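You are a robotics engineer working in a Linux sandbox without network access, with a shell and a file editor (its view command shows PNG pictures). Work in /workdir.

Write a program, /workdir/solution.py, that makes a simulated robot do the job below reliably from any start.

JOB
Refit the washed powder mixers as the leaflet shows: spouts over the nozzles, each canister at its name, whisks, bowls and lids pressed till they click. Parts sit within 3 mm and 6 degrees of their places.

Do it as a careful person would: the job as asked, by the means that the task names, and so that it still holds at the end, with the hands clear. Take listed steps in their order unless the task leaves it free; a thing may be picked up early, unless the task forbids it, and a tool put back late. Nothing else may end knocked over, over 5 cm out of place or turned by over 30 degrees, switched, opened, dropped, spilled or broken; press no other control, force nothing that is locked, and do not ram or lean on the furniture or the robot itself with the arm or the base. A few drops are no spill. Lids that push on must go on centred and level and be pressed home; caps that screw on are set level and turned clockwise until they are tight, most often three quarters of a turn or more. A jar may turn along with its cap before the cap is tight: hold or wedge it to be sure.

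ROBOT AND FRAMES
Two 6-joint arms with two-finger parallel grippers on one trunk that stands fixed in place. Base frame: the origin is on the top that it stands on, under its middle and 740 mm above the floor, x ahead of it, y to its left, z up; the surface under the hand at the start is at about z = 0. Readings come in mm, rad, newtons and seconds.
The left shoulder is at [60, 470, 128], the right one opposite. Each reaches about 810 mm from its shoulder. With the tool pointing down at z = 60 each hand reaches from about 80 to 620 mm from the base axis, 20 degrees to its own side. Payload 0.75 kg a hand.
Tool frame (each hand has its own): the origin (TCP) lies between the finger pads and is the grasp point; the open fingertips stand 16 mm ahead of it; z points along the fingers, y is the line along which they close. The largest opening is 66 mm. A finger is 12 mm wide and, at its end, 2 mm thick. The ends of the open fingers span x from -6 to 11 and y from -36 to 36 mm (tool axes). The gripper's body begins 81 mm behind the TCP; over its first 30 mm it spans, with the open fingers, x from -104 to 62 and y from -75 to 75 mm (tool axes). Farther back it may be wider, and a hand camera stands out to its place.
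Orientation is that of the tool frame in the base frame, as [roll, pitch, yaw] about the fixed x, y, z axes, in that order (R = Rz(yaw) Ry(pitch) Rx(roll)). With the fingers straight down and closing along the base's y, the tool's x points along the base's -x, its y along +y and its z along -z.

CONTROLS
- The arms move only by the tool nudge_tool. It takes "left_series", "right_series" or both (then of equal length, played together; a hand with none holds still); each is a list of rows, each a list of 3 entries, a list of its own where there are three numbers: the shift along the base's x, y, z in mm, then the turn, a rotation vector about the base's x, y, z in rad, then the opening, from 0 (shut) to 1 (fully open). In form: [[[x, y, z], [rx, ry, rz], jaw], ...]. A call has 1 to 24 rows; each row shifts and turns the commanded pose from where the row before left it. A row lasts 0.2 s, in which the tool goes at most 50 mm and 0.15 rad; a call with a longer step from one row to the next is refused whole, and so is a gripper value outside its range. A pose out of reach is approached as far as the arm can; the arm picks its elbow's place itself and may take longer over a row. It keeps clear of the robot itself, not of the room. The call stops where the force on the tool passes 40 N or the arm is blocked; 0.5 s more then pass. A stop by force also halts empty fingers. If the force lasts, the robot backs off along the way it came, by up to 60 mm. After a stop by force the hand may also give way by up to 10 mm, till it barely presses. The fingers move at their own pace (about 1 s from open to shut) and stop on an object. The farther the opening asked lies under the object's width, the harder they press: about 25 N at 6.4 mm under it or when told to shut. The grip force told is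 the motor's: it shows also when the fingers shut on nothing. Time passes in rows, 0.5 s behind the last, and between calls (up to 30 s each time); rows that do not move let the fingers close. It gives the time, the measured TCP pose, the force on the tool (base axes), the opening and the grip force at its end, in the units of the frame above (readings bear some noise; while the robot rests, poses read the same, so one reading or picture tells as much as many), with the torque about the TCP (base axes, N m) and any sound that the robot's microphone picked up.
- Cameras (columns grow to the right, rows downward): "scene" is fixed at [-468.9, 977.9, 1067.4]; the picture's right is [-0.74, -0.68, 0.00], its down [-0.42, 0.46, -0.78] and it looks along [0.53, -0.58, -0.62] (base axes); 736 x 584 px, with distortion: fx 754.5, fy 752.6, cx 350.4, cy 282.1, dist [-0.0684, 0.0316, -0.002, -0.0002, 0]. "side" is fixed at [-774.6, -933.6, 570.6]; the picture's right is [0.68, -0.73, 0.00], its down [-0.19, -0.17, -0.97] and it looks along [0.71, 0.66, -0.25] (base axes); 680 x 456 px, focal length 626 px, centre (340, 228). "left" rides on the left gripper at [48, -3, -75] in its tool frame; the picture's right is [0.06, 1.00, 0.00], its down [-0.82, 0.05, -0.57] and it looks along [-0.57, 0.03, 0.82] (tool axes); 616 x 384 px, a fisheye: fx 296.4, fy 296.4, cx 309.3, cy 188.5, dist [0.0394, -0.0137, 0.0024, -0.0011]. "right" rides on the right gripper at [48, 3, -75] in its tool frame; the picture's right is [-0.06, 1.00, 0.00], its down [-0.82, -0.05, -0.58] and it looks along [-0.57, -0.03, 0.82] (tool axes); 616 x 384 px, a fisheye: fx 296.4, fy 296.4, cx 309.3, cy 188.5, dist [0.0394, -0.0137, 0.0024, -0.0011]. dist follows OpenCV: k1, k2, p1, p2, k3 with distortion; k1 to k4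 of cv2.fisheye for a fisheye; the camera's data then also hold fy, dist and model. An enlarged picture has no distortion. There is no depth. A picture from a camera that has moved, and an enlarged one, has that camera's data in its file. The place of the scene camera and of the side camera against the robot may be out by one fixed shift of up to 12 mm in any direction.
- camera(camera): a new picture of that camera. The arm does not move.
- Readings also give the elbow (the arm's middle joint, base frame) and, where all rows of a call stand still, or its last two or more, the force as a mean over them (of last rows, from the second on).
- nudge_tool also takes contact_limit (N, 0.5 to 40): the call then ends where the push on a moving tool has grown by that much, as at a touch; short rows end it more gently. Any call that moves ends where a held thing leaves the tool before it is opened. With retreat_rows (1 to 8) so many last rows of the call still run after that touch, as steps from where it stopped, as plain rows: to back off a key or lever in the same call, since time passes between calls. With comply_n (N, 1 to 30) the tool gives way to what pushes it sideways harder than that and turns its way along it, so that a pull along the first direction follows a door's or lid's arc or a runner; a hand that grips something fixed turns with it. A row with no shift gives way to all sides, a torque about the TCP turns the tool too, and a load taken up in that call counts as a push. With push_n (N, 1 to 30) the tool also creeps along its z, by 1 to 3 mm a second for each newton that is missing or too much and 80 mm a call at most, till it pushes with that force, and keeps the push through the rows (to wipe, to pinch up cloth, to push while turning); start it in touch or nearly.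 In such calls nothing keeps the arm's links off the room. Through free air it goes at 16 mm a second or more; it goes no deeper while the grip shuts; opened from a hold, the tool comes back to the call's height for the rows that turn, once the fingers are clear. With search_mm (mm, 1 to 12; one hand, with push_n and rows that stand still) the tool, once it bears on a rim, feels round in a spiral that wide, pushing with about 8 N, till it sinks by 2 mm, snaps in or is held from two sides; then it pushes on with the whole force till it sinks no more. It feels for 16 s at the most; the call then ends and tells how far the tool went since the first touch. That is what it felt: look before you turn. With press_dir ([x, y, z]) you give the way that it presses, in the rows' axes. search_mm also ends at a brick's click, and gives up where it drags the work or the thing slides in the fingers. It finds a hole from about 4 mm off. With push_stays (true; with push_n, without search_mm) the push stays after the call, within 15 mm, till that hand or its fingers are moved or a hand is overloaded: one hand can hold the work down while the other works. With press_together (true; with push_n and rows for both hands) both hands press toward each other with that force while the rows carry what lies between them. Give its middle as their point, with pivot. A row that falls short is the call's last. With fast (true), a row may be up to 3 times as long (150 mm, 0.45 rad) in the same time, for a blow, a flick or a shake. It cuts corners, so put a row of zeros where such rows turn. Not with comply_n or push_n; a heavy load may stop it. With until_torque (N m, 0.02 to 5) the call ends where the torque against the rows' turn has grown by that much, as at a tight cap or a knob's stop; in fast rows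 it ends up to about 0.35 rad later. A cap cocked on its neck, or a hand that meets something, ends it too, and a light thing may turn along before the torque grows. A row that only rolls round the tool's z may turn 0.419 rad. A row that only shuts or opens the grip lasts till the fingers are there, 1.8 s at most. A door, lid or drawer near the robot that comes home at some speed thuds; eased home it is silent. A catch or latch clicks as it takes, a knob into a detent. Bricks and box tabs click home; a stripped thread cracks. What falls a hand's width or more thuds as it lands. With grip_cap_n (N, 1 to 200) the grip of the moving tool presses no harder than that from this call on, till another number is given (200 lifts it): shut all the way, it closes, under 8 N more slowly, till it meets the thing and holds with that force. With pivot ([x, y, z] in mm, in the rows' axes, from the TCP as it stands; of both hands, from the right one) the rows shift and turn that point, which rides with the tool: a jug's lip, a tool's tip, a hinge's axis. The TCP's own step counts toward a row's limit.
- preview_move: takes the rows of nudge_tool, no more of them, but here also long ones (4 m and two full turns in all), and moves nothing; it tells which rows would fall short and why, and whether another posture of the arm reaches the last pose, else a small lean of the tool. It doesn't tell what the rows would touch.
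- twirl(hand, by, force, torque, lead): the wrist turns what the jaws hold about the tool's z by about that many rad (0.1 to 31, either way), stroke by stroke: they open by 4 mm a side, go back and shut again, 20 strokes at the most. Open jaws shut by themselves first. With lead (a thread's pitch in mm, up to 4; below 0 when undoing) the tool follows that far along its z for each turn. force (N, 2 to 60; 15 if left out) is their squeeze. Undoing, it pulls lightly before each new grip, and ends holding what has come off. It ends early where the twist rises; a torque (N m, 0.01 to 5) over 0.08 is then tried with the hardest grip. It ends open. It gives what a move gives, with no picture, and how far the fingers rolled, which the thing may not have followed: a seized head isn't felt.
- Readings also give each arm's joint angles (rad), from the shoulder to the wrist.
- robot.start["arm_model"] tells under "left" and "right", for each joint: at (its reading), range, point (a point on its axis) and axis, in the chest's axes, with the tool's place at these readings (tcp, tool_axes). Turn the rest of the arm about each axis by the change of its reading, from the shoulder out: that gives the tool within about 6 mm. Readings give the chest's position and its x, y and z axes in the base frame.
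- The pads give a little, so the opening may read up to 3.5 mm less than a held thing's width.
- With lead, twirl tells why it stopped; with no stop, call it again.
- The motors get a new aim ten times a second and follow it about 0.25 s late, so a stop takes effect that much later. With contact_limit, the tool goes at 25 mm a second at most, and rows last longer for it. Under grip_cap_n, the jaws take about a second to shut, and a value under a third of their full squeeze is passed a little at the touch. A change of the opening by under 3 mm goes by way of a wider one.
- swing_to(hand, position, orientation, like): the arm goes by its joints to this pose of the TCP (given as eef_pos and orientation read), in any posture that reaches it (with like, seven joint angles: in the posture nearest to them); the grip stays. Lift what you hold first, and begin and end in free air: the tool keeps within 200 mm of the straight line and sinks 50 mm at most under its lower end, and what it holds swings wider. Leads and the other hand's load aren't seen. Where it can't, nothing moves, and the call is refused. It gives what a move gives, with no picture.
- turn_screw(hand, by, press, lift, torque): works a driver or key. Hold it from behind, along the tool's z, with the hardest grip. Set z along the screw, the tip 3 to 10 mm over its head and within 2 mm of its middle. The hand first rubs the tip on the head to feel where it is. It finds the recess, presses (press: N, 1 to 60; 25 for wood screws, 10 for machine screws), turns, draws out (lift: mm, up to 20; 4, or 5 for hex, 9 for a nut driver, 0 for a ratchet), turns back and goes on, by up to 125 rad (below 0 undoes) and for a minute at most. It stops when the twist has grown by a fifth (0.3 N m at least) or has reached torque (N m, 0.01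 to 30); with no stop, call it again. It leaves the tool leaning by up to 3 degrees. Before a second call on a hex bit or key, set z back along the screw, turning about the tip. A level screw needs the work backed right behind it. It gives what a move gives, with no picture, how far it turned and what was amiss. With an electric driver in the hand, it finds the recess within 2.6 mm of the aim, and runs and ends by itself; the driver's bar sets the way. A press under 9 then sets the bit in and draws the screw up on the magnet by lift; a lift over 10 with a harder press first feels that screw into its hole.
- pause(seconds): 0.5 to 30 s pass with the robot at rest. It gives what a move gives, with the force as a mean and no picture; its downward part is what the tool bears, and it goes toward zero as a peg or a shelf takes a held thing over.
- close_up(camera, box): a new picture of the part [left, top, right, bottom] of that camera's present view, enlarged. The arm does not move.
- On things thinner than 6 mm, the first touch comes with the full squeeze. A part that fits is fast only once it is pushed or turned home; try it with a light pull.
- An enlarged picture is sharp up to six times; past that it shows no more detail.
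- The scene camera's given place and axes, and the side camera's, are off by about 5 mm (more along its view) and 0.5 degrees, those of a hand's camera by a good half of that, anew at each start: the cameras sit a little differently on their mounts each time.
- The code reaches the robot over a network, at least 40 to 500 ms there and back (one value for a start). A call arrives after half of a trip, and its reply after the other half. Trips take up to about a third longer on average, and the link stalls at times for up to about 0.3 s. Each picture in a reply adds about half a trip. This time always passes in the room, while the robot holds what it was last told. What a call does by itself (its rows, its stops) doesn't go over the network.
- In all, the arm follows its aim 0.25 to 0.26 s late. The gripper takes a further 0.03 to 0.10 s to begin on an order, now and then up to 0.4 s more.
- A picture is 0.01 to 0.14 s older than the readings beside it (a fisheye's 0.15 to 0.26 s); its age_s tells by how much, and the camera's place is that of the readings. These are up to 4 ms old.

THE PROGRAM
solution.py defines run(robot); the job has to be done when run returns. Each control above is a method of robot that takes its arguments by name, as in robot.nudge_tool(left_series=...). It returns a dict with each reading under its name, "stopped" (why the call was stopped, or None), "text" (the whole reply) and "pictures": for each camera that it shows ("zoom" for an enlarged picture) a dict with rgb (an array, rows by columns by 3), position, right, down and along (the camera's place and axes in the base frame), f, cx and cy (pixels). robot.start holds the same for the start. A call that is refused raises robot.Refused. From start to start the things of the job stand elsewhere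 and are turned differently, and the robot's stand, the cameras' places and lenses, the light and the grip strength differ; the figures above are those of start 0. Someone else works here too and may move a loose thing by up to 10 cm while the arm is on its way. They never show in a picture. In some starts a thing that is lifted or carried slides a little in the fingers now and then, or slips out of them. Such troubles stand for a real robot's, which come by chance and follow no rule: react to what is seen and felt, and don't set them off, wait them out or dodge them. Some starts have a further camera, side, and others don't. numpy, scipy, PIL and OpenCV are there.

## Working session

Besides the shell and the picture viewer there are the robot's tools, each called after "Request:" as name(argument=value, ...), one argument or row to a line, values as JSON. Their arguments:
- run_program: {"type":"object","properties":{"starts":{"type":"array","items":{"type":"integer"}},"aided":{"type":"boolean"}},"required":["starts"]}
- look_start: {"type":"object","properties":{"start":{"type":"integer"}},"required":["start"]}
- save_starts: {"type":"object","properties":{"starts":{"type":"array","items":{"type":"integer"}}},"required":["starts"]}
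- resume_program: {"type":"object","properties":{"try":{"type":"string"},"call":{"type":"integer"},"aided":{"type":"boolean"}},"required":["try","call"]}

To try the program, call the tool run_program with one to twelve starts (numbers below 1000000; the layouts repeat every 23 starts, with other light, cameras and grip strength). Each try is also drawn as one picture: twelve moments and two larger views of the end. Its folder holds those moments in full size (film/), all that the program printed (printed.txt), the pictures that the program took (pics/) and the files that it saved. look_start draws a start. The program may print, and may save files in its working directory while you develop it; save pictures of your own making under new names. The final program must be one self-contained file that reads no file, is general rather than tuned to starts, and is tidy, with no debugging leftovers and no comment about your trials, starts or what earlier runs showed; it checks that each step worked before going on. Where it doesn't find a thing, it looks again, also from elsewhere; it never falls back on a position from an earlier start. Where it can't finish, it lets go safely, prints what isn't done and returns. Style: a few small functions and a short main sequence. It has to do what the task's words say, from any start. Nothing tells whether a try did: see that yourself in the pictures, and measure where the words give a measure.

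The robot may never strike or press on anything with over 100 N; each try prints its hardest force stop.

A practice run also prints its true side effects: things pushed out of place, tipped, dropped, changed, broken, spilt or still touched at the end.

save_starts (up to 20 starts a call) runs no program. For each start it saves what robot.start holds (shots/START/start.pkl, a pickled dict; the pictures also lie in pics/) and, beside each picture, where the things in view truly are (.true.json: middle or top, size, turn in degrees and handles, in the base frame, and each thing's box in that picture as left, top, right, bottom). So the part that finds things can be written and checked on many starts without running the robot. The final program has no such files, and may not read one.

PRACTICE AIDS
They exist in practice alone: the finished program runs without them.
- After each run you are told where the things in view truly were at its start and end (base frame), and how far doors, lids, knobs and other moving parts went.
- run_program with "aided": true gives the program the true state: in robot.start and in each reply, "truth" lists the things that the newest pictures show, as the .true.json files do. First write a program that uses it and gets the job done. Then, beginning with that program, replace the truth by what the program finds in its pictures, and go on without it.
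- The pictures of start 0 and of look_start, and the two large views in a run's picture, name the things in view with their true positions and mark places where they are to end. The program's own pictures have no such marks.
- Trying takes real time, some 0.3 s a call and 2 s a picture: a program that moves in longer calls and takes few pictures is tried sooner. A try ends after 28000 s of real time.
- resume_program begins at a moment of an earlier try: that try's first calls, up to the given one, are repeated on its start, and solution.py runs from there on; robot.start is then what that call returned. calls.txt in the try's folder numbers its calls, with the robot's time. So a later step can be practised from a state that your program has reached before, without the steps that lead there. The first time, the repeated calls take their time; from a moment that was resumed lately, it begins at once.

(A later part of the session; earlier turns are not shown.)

View /workdir/pics/a.png

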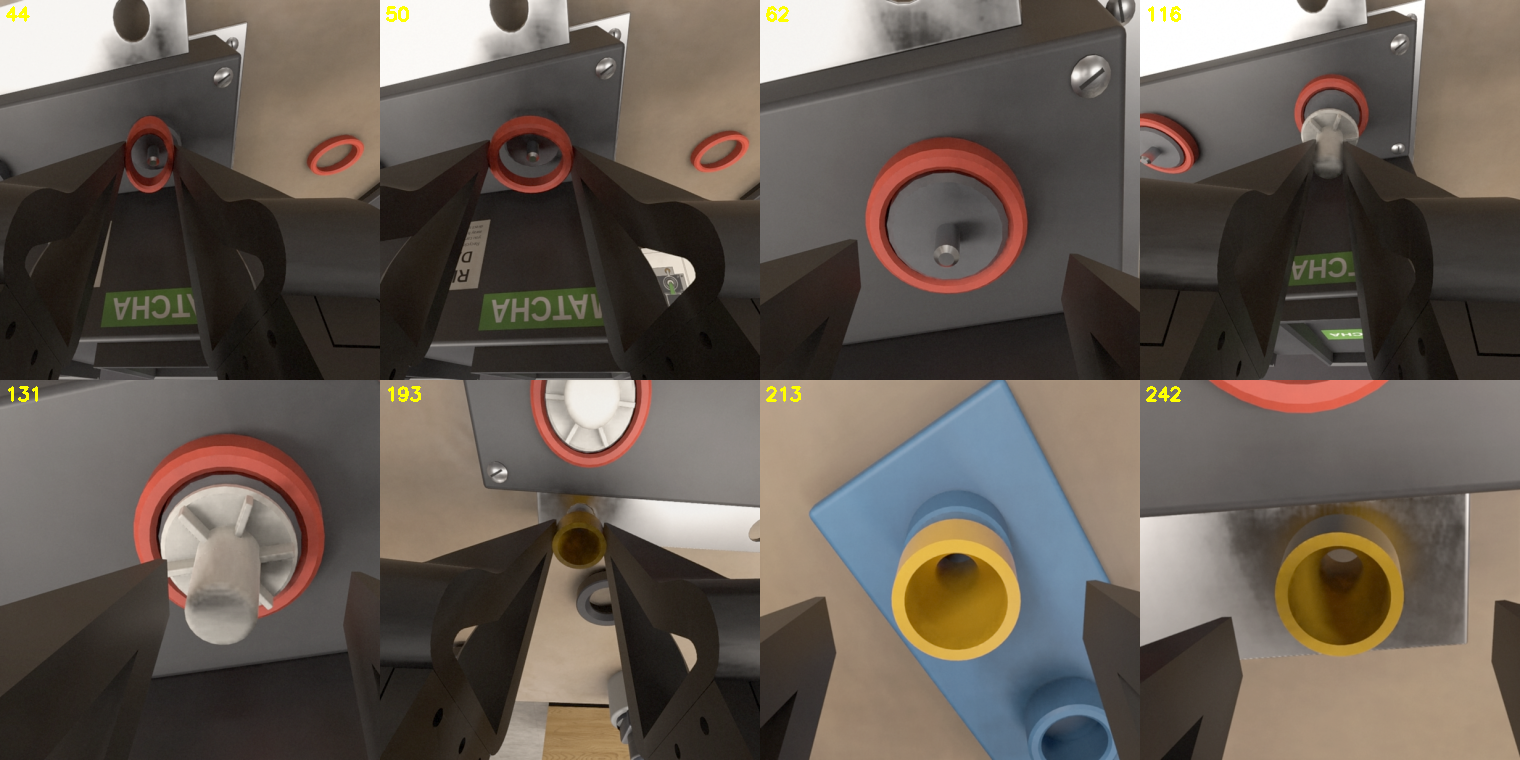

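```bash
cd /workdir; wc -l dev/src/*.py dev/*.py
```

```text
    84 dev/src/a_geom.py
   123 dev/src/b_shape.py
    58 dev/src/c_models.py
   128 dev/src/d_view.py
   134 dev/src/e_arm.py
    76 dev/src/f_gauge.py
   130 dev/src/g_room.py
    37 dev/src/h_start.py
    45 dev/src/i_kinds.py
    49 dev/src/j_plan.py
    11 dev/allmach.py
    37 dev/ba0.py
     6 dev/build.py
    14 dev/calib.py
    32 dev/calib2.py
    25 dev/calib3.py
    16 dev/dims_finger.py
    40 dev/dims_finger2.py
    25 dev/dims_machine.py
    30 dev/dims_parts.py
    65 dev/kin.py
    22 dev/layouts.py
    30 dev/rec.py
    11 dev/sheet.py
     7 dev/show.py
   862 dev/sol.py
    15 dev/t1.py
    19 dev/t2.py
     9 dev/t3.py
    36 dev/tools.py
     7 dev/truth.py
    30 dev/x_calib.py
    22 dev/x_fric.py
    97 dev/x_phys.py
  2332 total
```

```bash
cd /workdir; cat dev/src/a_geom.py dev/src/b_shape.py dev/src/c_models.py
```

```text
"""Refit the two powder mixers.

Every part is found by colour, measured by fitting its known shape to the
edges in a hand camera's picture, gripped, measured again in the fingers and
set in its place.  The machine itself is the gauge: its edges tell where the
hand truly is, whatever the motors read.  Lengths are in mm, angles in rad.
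"""
import itertools

import cv2
import numpy as np
from scipy.spatial.transform import Rotation

# ---------------------------------------------------------------- geometry

X, Y, Z = np.eye(3)
DEG = np.pi / 180
norm = np.linalg.norm


def unit(v):
    v = np.asarray(v, float)
    return v / np.maximum(norm(v, axis=-1, keepdims=True), 1e-12)


def rot(vector):
    return Rotation.from_rotvec(vector).as_matrix()


def rotvec(R):
    return Rotation.from_matrix(R).as_rotvec()


def pose(R=None, p=(0, 0, 0)):
    T = np.eye(4)
    T[:3, 3] = p
    if R is not None:
        T[:3, :3] = R
    return T


def flat(x, y, z=0.0, yaw=0.0):
    return pose(rot(Z * yaw), (x, y, z))


def inv(T):
    return pose(T[:3, :3].T, -T[:3, :3].T @ T[:3, 3])


def apply(T, points):
    return np.asarray(points, float) @ T[:3, :3].T + T[:3, 3]


def moved(T, step):
    """T shifted by step[:3] and turned about its own origin by step[3:], in its parent's axes."""
    return pose(rot(step[3:]) @ T[:3, :3], T[:3, 3] + step[:3])


def shifted(T, shift):
    return pose(T[:3, :3], T[:3, 3] + shift)


def offset(A, B):
    """The step that moves B to A."""
    return np.r_[A[:3, 3] - B[:3, 3], rotvec(A[:3, :3] @ B[:3, :3].T)]


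def from_axes(axes, origin):
    u, _, vt = np.linalg.svd(np.array(axes, float).T)
    return pose(u @ vt, origin)


def yaw_of(T):
    return np.arctan2(T[1, 0], T[0, 0])


def wrap(angle):
    return (angle + np.pi) % (2 * np.pi) - np.pi


def angle_between(a, b):
    return np.arctan2(norm(np.cross(a, b)), np.dot(a, b))


# ------------------------------------------------------------------ shapes

class Shape:
    """Triangles that hide things, and points along the edges that a picture can show.

    An edge row holds the point, its tangent, the normals of the two faces that meet there,
    whether they make a crease, and how truly the edge is modelled (mm).
    """

    def __init__(self, triangles, edges):
        self.triangles, self.edges = triangles, edges

    def __add__(self, other):
        return Shape(np.vstack([self.triangles, other.triangles]), np.vstack([self.edges, other.edges]))

    def placed(self, T):
        edges = self.edges.copy()
        edges[:, :3] = apply(T, edges[:, :3])
        for i in (3, 6, 9):
            edges[:, i:i + 3] = edges[:, i:i + 3] @ T[:3, :3].T
        return Shape(apply(T, self.triangles), edges)

    def clear(self):
        return Shape(self.triangles[:0], self.edges)

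    def edgeless(self):
        return Shape(self.triangles, self.edges[:0])

    def outline(self, eye):
        """The creases and silhouettes that face the eye."""
        e = self.edges
        a, b = (np.sum(e[:, i:i + 3] * (eye - e[:, :3]), 1) > 0 for i in (6, 9))
        return e[(a != b) | ((e[:, 12] > 0) & a)]


NOTHING = Shape(np.zeros((0, 3, 3)), np.zeros((0, 14)))


def solid(corners, quads, slack, spacing=2.37):
    """A shape from four-sided faces whose corners run counter-clockwise seen from outside."""
    corners, quads = np.array(corners, float), np.array(quads)
    c = corners[quads]
    normals = unit(np.cross(c[:, 2] - c[:, 0], c[:, 3] - c[:, 1]))
    sides = {}
    for normal, quad in zip(normals, quads):
        for i, j in zip(quad, np.roll(quad, -1)):
            sides.setdefault((min(i, j), max(i, j)), []).append(normal)
    edges = []
    for (i, j), faces in sides.items():
        a, b = corners[i], corners[j]
        crease = len(faces) == 1 or faces[0] @ faces[1] < 0.85
        length = norm(b - a)
        if length > 0.1 and (crease or faces[0] @ faces[1] < 0.99999):
            count = int(length / spacing) + 1
            tail = np.r_[(b - a) / length, faces[0], faces[-1], crease, slack]
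            edges += [np.r_[a + (b - a) * (k + 0.5) / count, tail] for k in range(count)]
    triangles = np.vstack([c[:, [0, 1, 2]], c[:, [0, 2, 3]]])
    area = norm(np.cross(triangles[:, 1] - triangles[:, 0], triangles[:, 2] - triangles[:, 0]), axis=1)
    return Shape(triangles[area > 1e-6], np.array(edges).reshape(-1, 14))


def loft(rings, slack, **more):
    """The skin over rings of equally many corners; a last ring like the first closes it."""
    rings = np.array(rings, float)
    closed = np.allclose(rings[0], rings[-1])
    m, n = len(rings) - closed, rings.shape[1]
    quads = [[i * n + k, i * n + (k + 1) % n, (i + 1) % m * n + (k + 1) % n, (i + 1) % m * n + k]
             for i in range(len(rings) - 1) for k in range(n)]
    return solid(rings[:m].reshape(-1, 3), quads, slack, **more)


def lathe(profile, slack=0.15, sides=40):
    """A round shape from (radius, height) pairs that run up its outside."""
    a = np.arange(sides) * 2 * np.pi / sides
    return loft([np.c_[r * np.cos(a), r * np.sin(a), 0 * a + z] for r, z in profile], slack)


def rectangle(x0, x1, y0, y1, z):
    return [(x0, y0, z), (x1, y0, z), (x1, y1, z), (x0, y1, z)]


def block(corners, slack):
    return solid(corners, [[3, 2, 1, 0], [4, 5, 6, 7], [0, 1, 5, 4], [1, 2, 6, 5], [2, 3, 7, 6], [3, 0, 4, 7]], slack)


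def box(x0, x1, y0, y1, z0, z1, slack=0.15):
    return block(rectangle(x0, x1, y0, y1, z0) + rectangle(x0, x1, y0, y1, z1), slack)


def walls(x0, x1, y0, y1, z0, z1, thick, slack=0.15):
    outer, inner = (x0, x1, y0, y1), (x0 + thick, x1 - thick, y0 + thick, y1 - thick)
    return loft([rectangle(*outer, z0), rectangle(*outer, z1), rectangle(*inner, z1), rectangle(*inner, z0)], slack)


def label(corners):
    return solid(corners, [[0, 1, 2, 3]], 0.1, spacing=1.53).clear()


def pipe(path, radius, slack=0.3):
    """A round pipe along (x, z) points."""
    path = np.array([(x, 0, z) for x, z in path], float)
    legs = unit(np.diff(path, axis=0))
    along = unit(np.vstack([legs[:1], legs[:-1] + legs[1:], legs[-1:]]))
    a = np.arange(16)[:, None] * np.pi / 8
    return loft([p + radius * (np.cos(a) * Y + np.sin(a) * np.cross(t, Y)) for p, t in zip(path, along)], slack)


def hidden(points, triangles, margin=0.6):
    """Which points lie behind a triangle, both given from the eye."""
    normals = np.cross(triangles[:, 1] - triangles[:, 0], triangles[:, 2] - triangles[:, 0])
    facing = np.sum(normals * triangles[:, 0], 1) < 0
    triangles, normals = triangles[facing], normals[facing]
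    rays = unit(points)
    inside = np.ones((len(points), len(triangles)), bool)
    for k in range(3):
        inside &= rays @ np.cross(triangles[:, k], triangles[:, (k + 1) % 3]).T <= 0
    i, j = np.nonzero(inside)
    depth = np.sum(normals[j] * triangles[j, 0], 1) / np.minimum(np.sum(normals[j] * rays[i], 1), -1e-9)
    covered = np.zeros(len(points), bool)
    covered[i[depth < norm(points[i], axis=1) - margin]] = True
    return covered


# ------------------------------------------------- the machine and its parts
# The machine's origin lies on the table between its two bosses, x toward its tower.
# A part's origin is the middle of its underside; a spout points along its -x.

LANES = (55.0, -55.0)
DECK, BRACKET, TOWER = 54.6, 35.8, 140.0
HOLE_X, BAY_X = -52.0, 102.0


def bend(start, corner, end, count=5):
    t = np.linspace(0, 1, count)[:, None]
    return list((1 - t) ** 2 * start + 2 * t * (1 - t) * corner + t ** 2 * end)


def machine_shape():
    shape = (box(-34.3, 39.6, -99.2, 99.2, 3.1, DECK, 0.7) + box(39.6, 165.2, -99.2, 99.2, 3.1, TOWER, 0.7)
             + box(-67.8, -34.3, -79.6, 79.6, BRACKET - 4, BRACKET, 0.2) + box(-36.5, 168, -117.4, 117.4, 0.6, 3.1, 0.6)
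             + label([(39.6, 20.1, 77.9), (39.6, -20.1, 77.9), (39.6, -20.1, 118), (39.6, 20.1, 118)]))
    lane = (lathe([(14.8, DECK), (14.8, 63.2), (13.5, 64.9), (0, 64.9)], 0.3)
            + lathe([(2.9, 64.9), (2.9, 74.8), (1.9, 75.8), (0, 75.8)], 0.3, 12)
            + lathe([(8.47, BRACKET), (8.45, BRACKET)]).clear().placed(flat(HOLE_X, 0))
            + loft([rectangle(42.1 + i, 161.7 - i, i - 32.6, 32.6 - i, z)
                    for i, z in ((0, TOWER), (0, 147.9), (2.4, 147.9), (4, 146.3), (4, TOWER))], 0.3, spacing=4.1)
            + label(rectangle(91, 113.1, -23.1, 23.1, TOWER))
            + label([(39.6, 31, 121), (39.6, -31, 121), (39.6, -31, 135), (39.6, 31, 135)]))
    return sum((lane.placed(flat(0, y)) for y in LANES), shape)


def finger_shape():
    """The finger on the tool's +y side, with the jaws shut."""
    horn = block([(-25.2, 6.7, -51.2), (21.7, 7.1, -51.2), (21.7, 32.8, -51.2), (-25.2, 32.8, -51.2)]
                 + rectangle(-1.2, 9, 0, 1.55, 15.9), 0.1)
    drum = lathe([(0, 0), (13.5, 0), (13.5, 28), (0, 28)], sides=12).placed(pose(rot(-X * np.pi / 2), (13, 5.5, -48)))
    return Shape(horn.triangles, horn.edges[horn.edges[:, 2] > -40]) + (drum + box(-25, 21, 6.5, 34, -80, -51)).edgeless()


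def fingers(gap):
    one = FINGER.placed(flat(0, gap / 2))
    other = one.placed(np.diag([1.0, -1, 1, 1]))
    return one + Shape(other.triangles[:, ::-1], other.edges)


MACHINE, FINGER = machine_shape(), finger_shape()
SEAL_SHAPE = lathe([(16.55, 0), (18.8, 0), (20, 1.3), (20, 7.7), (18.8, 9), (16.55, 9), (15.35, 7.7), (15.35, 1.3), (16.55, 0)])
WHISK_SHAPE = lathe([(0, 0), (14, 0), (14, 1.4), (6.47, 1.4)] + bend((6.47, 23), (6.47, 26), (3.5, 26)) + [(0, 26)], sides=32)
NOZZLE_SHAPE = lathe([(5, 0), (7.53, 0), (7.53, 21.6), (11.55, 21.6), (11.55, 34), (9.25, 34), (9.25, 24), (5, 22), (5, 0)],
                     sides=32)
BOWL_SHAPE = (lathe([(24.1, 0), (24.1, 32), (25, 36), (28.1, 42), (29, 46), (29, 62), (26.3, 62), (25.3, 60), (25.3, 46),
                     (20.65, 33), (20.65, 0), (24.1, 0)], 0.25)
              + pipe([(-22, 23)] + bend((-44, 21), (-52, 20.3), (-52, 13)) + [(-52, 7.3)], 5))
TRAP_SHAPE = lathe([(23, 0), (24.3, 0), (24.3, 8), (29, 8), (29, 18), (28.5, 20), (20.9, 20), (16.85, 13.6), (23, 8), (23, 0)])
CANISTER_SHAPE = (walls(-55.1, 55.1, -27.9, 27.9, 0, 35.3, 2.7, 0.4) + walls(-55.1, 55.1, -27.9, 27.9, 35.3, 100, 2.7).clear()
                  + pipe([(-55, 23)] + bend((-86, 23), (-96.4, 23), (-96.4, 12)) + [(-96.4, 5)], 9.2, 0.6)
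                  + label([(-55.1, 22.5, 63.3), (-55.1, -22.5, 63.3), (-55.1, -22.5, 79.2), (-55.1, 22.5, 79.2)]))
LID_SHAPE = (box(-55.5, 55.5, -28.25, 28.25, 6.8, 13.1, 0.3) + box(-51.3, 51.3, -24.1, 24.1, 0, 6.8, 0.4)
             + box(-25, 25, -6.6, 6.6, 13.1, 27.6, 0.6))
```

```bash
cd /workdir; cat dev/src/d_view.py dev/src/e_arm.py
```

```text
# ------------------------------------------------------------------ vision

class View:
    """One picture, with its lens.  Points are given in the camera's own axes."""

    def __init__(self, picture):
        self.rgb = picture["rgb"]
        self.stated = from_axes([picture["right"], picture["down"], picture["along"]], picture["position"])
        self.focal = np.array([picture["f"], picture.get("fy", picture["f"])])
        self.centre = np.array([picture["cx"], picture["cy"]]) - 0.5
        self.model, self.dist = picture.get("model"), picture.get("dist")
        self.size = np.array(self.rgb.shape[1::-1])
        self.tones = cv2.GaussianBlur(self.rgb.astype(np.float32), (0, 0), 0.8) + 12

    def project(self, points):
        xy = points[..., :2] / np.maximum(points[..., 2:], 1e-3)
        r = np.maximum(norm(xy, axis=-1, keepdims=True), 1e-9)
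        if self.model == "fisheye":
            a = np.arctan(r)
            xy = xy / r * a * np.polyval([*self.dist[::-1], 1], a * a)
        elif self.model:
            k1, k2, p1, p2, k3 = self.dist
            x, y, rr = xy[..., :1], xy[..., 1:], np.minimum(r * r, 1)
            xy = xy * np.polyval([k3, k2, k1, 1], rr) + np.concatenate(
                [2 * p1 * x * y + p2 * (rr + 2 * x * x), p1 * (rr + 2 * y * y) + 2 * p2 * x * y], -1)
        return xy * self.focal + self.centre

    def holds(self, pixels, border=3):
        return np.all((pixels > border) & (pixels < self.size - 1 - border), -1)


def sample(image, pixels):
    grid = pixels.reshape(-1, pixels.shape[-2], 2).astype(np.float32)
    values = cv2.remap(image, grid[..., 0], grid[..., 1], cv2.INTER_LINEAR, borderMode=cv2.BORDER_REPLICATE)
    return values.reshape(pixels.shape[:-1] + image.shape[2:])


def seen_edges(view, shape, T, screens=NOTHING):
    """The edge rows of a shape at T that the picture shows, past the screens (both in camera axes)."""
    rows = shape.outline(inv(T)[:3, 3])
    points = apply(T, rows[:, :3])
    inside = (points[:, 2] > 10) & view.holds(view.project(points))
    rows, points = rows[inside], points[inside]
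    return rows[~hidden(points, np.vstack([apply(T, shape.triangles), screens.triangles]))]


def traced(view, rows, T):
    """The edges' pixels and their unit normals in the picture."""
    points = apply(T, rows[:, :3])
    pixels = view.project(points)
    along = unit(view.project(points + 0.1 * rows[:, 3:6] @ T[:3, :3].T) - pixels)
    return pixels, along[:, ::-1] * [-1, 1]


def steps_across(view, pixels, normals, reach, keep=4):
    """The strongest steps of tone across each edge: where they lie along its normal, and their strength."""
    across = np.arange(-reach - 2, reach + 3)
    line = pixels[:, None] + across[:, None] * normals[:, None]
    side = (normals[:, ::-1] * [1, -1])[:, None]
    profile = sum(sample(view.tones, line + k * side) for k in (-1.5, 0, 1.5)) / 3
    slope = norm(profile[:, 2:] - profile[:, :-2], axis=2)
    before, here, after = slope[:, :-2], slope[:, 1:-1], slope[:, 2:]
    peaks = np.where((here >= before) & (here > after), here / profile[:, 2:-2].mean(2), 0)
    places = across[2:-2] + 0.5 * (after - before) / np.maximum(2 * here - before - after, 1e-6)
    best = np.argsort(-peaks, axis=1)[:, :keep]
    return np.take_along_axis(places, best, 1), np.take_along_axis(peaks, best, 1)


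def pixel_jacobian(view, rows, T, normals):
    """How a step of the pose (as for moved) carries each edge along its normal."""
    points = apply(T, rows[:, :3])
    pixels = view.project(points)
    slope = np.stack([np.sum((view.project(points + 0.01 * e) - pixels) * normals, 1) / 0.01 for e in (X, Y, Z)], 1)
    return np.hstack([slope, np.cross(points - T[:3, 3], slope)])


def best_shift(view, pixels, normals, weights, reach):
    """The shift of the whole outline in the picture that lays it best on edges of the same direction."""
    gx, gy = (cv2.Sobel(np.log(cv2.GaussianBlur(view.tones, (0, 0), 1.0)), cv2.CV_32F, i, 1 - i, scale=0.25) for i in (1, 0))
    field = np.dstack([np.sum(gx * gx - gy * gy, 2), np.sum(2 * gx * gy, 2)])
    field /= norm(field, axis=2, keepdims=True) + 0.01
    field = np.pad(cv2.GaussianBlur(field, (0, 0), 1.0), ((reach, reach), (reach, reach), (0, 0)))
    doubled = np.c_[normals[:, 0] ** 2 - normals[:, 1] ** 2, 2 * normals[:, 0] * normals[:, 1]] * weights[:, None]
    score = np.zeros((2 * reach + 1,) * 2, np.float32)
    for (u, v), d in list(zip(np.rint(pixels).astype(int), doubled.astype(np.float32)))[::1 + len(pixels) // 700]:
        score += field[v:v + 2 * reach + 1, u:u + 2 * reach + 1] @ d
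    return np.array(np.unravel_index(score.argmax(), score.shape))[::-1] - reach


class Fit:
    """A shape's pose in a camera's axes, the weight of that finding, and how well the edges bore it out."""

    def __init__(self, T, weight=np.zeros((6, 6)), support=0.0, count=0):
        self.T, self.weight, self.support, self.count = T, weight, support, count


def fit_shape(view, shape, start, spread, screens=NOTHING, reach=0, stages=(10, 5, 3)):
    """Lay a shape on the picture's edges.  spread is the covariance of the start pose;
    with reach the outline is first sought that many pixels around."""
    prior, T = np.linalg.inv(spread), start
    for stage, span in enumerate(stages):
        rows = seen_edges(view, shape, T, screens)
        if len(rows) < 12:
            return Fit(start)
        pixels, normals = traced(view, rows, T)
        if reach and stage == 0:
            shift = best_shift(view, pixels, normals, 1 / (0.3 + rows[:, 13]), reach)
            J = pixel_jacobian(view, rows, T, normals) / np.sqrt(len(rows) / 10)
            T = moved(T, np.linalg.solve(J.T @ J + prior, J.T @ (normals @ shift) / np.sqrt(len(rows) / 10)))
            pixels, normals = traced(view, rows, T)
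        places, strength = steps_across(view, pixels, normals, span)
        trust = np.clip((strength - 0.03) / 0.12, 0, 1) * np.sqrt(strength / (strength[:, :1] + 1e-6))
        noise = np.hypot(0.45, rows[:, 13] * view.focal[0] / norm(apply(T, rows[:, :3]), axis=1))
        J = pixel_jacobian(view, rows, T, normals)
        for width in span * np.array([0.6, 0.45, 0.3, 0.2, 0.15]):
            miss = places - np.sum((view.project(apply(T, rows[:, :3])) - pixels) * normals, 1)[:, None]
            scale = np.hypot(width, 1.5 * noise)[:, None]
            votes = trust * np.exp(-0.5 * (miss / scale) ** 2)
            pick = votes.argmax(1)[:, None]
            vote, miss = (np.take_along_axis(a, pick, 1)[:, 0] for a in (votes, miss))
            w = vote / (6 * (noise ** 2 + 0.3 * width ** 2))
            weight = J.T @ (J * w[:, None])
            T = moved(T, np.linalg.solve(weight + prior, J.T @ (w * miss) - prior @ offset(T, start)))
    fit = Fit(T, weight, np.average(vote, weights=1 / (0.3 + rows[:, 13])), len(rows))
    fit.rows, fit.vote, fit.miss, fit.normals, fit.w = rows, vote, miss, normals, w
    return fit


# -------------------------------------------------------------------- arms

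UPPER_ARM, CROOK, FOREARM, HAND = 305.9, 0.1959, 300.0, 199.7
FULL_GAP = 66.0


class Trouble(Exception):
    """A step did not work out."""


def turn(axis, angles):
    """Rotation matrices about the y (1) or z (2) axis."""
    R, i, j = np.zeros(np.shape(angles) + (3, 3)), (axis + 1) % 3, (axis + 2) % 3
    R[..., axis, axis], R[..., j, i], R[..., i, j] = 1, np.sin(angles), -np.sin(angles)
    R[..., i, i] = R[..., j, j] = np.cos(angles)
    return R


def linkage(q, shoulder):
    """For joint angles (or many): the tool's pose, a point on each joint's axis, and those axes."""
    q = np.moveaxis(q, -1, 0)
    waist = turn(2, q[0])
    forearm = waist @ turn(1, q[1] + q[2])
    rolled = forearm @ turn(2, q[3])
    T = np.zeros(q.shape[1:] + (4, 4)) + np.eye(4)
    T[..., :3, :3] = rolled @ turn(1, q[4]) @ turn(2, q[5])
    elbow = shoulder + UPPER_ARM * (waist @ turn(1, q[1] + CROOK))[..., 2]
    wrist = elbow + FOREARM * forearm[..., 2]
    T[..., :3, 3] = wrist + HAND * T[..., :3, 2]
    points = np.stack([shoulder + 0 * elbow] * 2 + [elbow] + [wrist] * 3, -2)
    return T, points, np.stack([waist[..., 2], waist[..., 1], waist[..., 1], forearm[..., 2], rolled[..., 1], T[..., :3, 2]], -2)


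def joint_angles(T, shoulder):
    """The joint angles for a tool pose (or many); a pose beyond reach gives a straight arm."""
    wrist = T[..., :3, 3] - HAND * T[..., :3, 2] - shoulder
    span = norm(wrist, axis=-1)
    waist, lean = np.arctan2(wrist[..., 1], wrist[..., 0]), np.arccos(wrist[..., 2] / span)
    up, down = (np.arccos(np.clip((a * a + span * span - b * b) / (2 * a * span), -1, 1))
                for a, b in ((UPPER_ARM, FOREARM), (FOREARM, UPPER_ARM)))
    R = np.swapaxes(turn(2, waist) @ turn(1, lean + down), -1, -2) @ T[..., :3, :3]
    return np.stack([waist, lean - up - CROOK, up + down + CROOK, np.arctan2(R[..., 1, 2], R[..., 0, 2]),
                     np.arccos(np.clip(R[..., 2, 2], -1, 1)), np.arctan2(R[..., 2, 1], -R[..., 2, 0])], -1)


def weight_torques(q):
    """What the arm's own weight puts on each joint (N m)."""
    T, points, axes = linkage(q, np.zeros(3))
    centres = np.array([0.6 * points[2], 0.7 * points[2] + 0.3 * points[3], 0.3 * points[2] + 0.7 * points[3],
                        T[:3, 3] - 115 * T[:3, 2] - 7 * T[:3, 0]])
    borne = np.array([0.8, 0.32, 0.41, 0.72]) * (np.arange(6)[:, None] <= [1, 2, 3, 5])
    return np.sum(np.cross(np.sum(borne[..., None] * (centres - points[:, None]), 1), -0.00981 * Z) * axes, 1)


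class Arm:
    """One arm.  Its poses are true ones: the motors' readings put right by self.errors, which are
    six joint offsets, six joint flexes (rad per N m) and a step of the tool on the wrist."""

    def __init__(self, robot, side):
        model = robot.start["arm_model"][side]
        self.robot, self.side, self.reading = robot, side, robot.start
        self.shoulder = np.add(model["point"][1], robot.start["chest position"])
        self.limits = np.array(model["range"])[[0, 1, 3, 4, 5, 6]]
        self.mount = inv(self.read_pose()) @ View(robot.start["pictures"][side]).stated
        self.errors, self.fix, self.jaw, self.load = np.zeros(18), np.eye(4), 1.0, None

    def read(self, name):
        return np.array(self.reading[f"{self.side}_{name}"])

    def read_pose(self):
        return pose(Rotation.from_euler("xyz", self.read("orientation")).as_matrix(), self.read("eef_pos"))

    def joints(self):
        return joint_angles(self.read_pose(), self.shoulder)

    def slack(self, q):
        return self.errors[:6] + self.errors[6:12] * weight_torques(q)

    def tool_at(self, q):
        return linkage(q + self.slack(q), self.shoulder)[0] @ moved(np.eye(4), self.errors[12:])

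    def tool(self):
        """Where the tool is; self.fix is what the last look at the machine added to the model."""
        return self.fix @ self.tool_at(self.joints())

    def joints_for(self, T):
        q = joint_angles(inv(self.fix) @ T @ inv(moved(np.eye(4), self.errors[12:])), self.shoulder)
        return q - self.slack(q - self.errors[:6])

    def play(self, steps, **options):
        """Send steps of the tool (as for moved) and tell why they were stopped, if they were."""
        rows = [[s[:3].tolist(), s[3:].tolist(), float(self.jaw)] for s in np.reshape(steps, (-1, 6))]
        for i in range(0, len(rows), 24):
            self.reading = self.robot.nudge_tool(**{f"{self.side}_series": rows[i:i + 24]}, **options)
            if self.reading["stopped"]:
                break
        return self.reading["stopped"]

    def follow(self, waypoints, pace=1.0):
        """Go by the joints through the waypoints, easing in and out."""
        corners = np.vstack([self.joints(), waypoints])
        path = np.vstack([np.linspace(a, b, 40, endpoint=False) for a, b in zip(corners, corners[1:])] + [corners[-1]])
        T = linkage(path, self.shoulder)[0]
        turns = Rotation.from_matrix(T[1:, :3, :3] @ np.swapaxes(T[:-1, :3, :3], 1, 2)).magnitude()
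        effort = np.r_[0, np.cumsum(np.maximum(norm(np.diff(T[:, :3, 3], axis=0), axis=1) / 46, turns / 0.14))] / pace
        count = int(effort[-1]) + 4
        speed = np.minimum(1, np.minimum(np.arange(count) + 0.6, count - 0.4 - np.arange(count)) / 2.2)
        marks = np.r_[0, np.cumsum(speed)] * effort[-1] / speed.sum()
        T = linkage(np.stack([np.interp(marks, effort, column) for column in path.T], 1), self.shoulder)[0]
        return self.play([offset(b, a) for a, b in zip(T, T[1:])] + [np.zeros(6)] * 2)

    def slide(self, T, stride=15.0, rest=1, **options):
        """Go straight to T, by so many mm a row."""
        step = offset(linkage(self.joints_for(T), self.shoulder)[0], linkage(self.joints(), self.shoulder)[0])
        count = int(max(norm(step[:3]) / stride, norm(step[3:]) / 0.08)) + 1
        return self.play([step / count] * count + [np.zeros(6)] * rest, **options)

    def look(self, points=None):
        """A picture from the hand's camera, enlarged round the points if there are any."""
        if points is None:
            view = View(self.robot.camera(camera=self.side)["pictures"][self.side])
        else:
            lens = View(self.robot.start["pictures"][self.side])
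            pixels = lens.project(apply(inv(self.tool() @ self.mount), points))
            low, high = np.maximum(pixels.min(0), 0), np.minimum(pixels.max(0), lens.size)
            half = np.clip(max(high - low) / 2, 52, lens.size[1] / 2)
            middle = np.clip((low + high) / 2, half, lens.size - half)
            frame = np.rint(np.r_[middle - half, middle + half]).astype(int).tolist()
            view = View(self.robot.close_up(camera=self.side, box=frame)["pictures"]["zoom"])
        view.arm, view.joints, view.gap = self, self.joints(), self.read("finger_gap")
        view.camera, view.screens = self.tool() @ self.mount, fingers(view.gap).placed(inv(self.mount)).edgeless()
        return view
```

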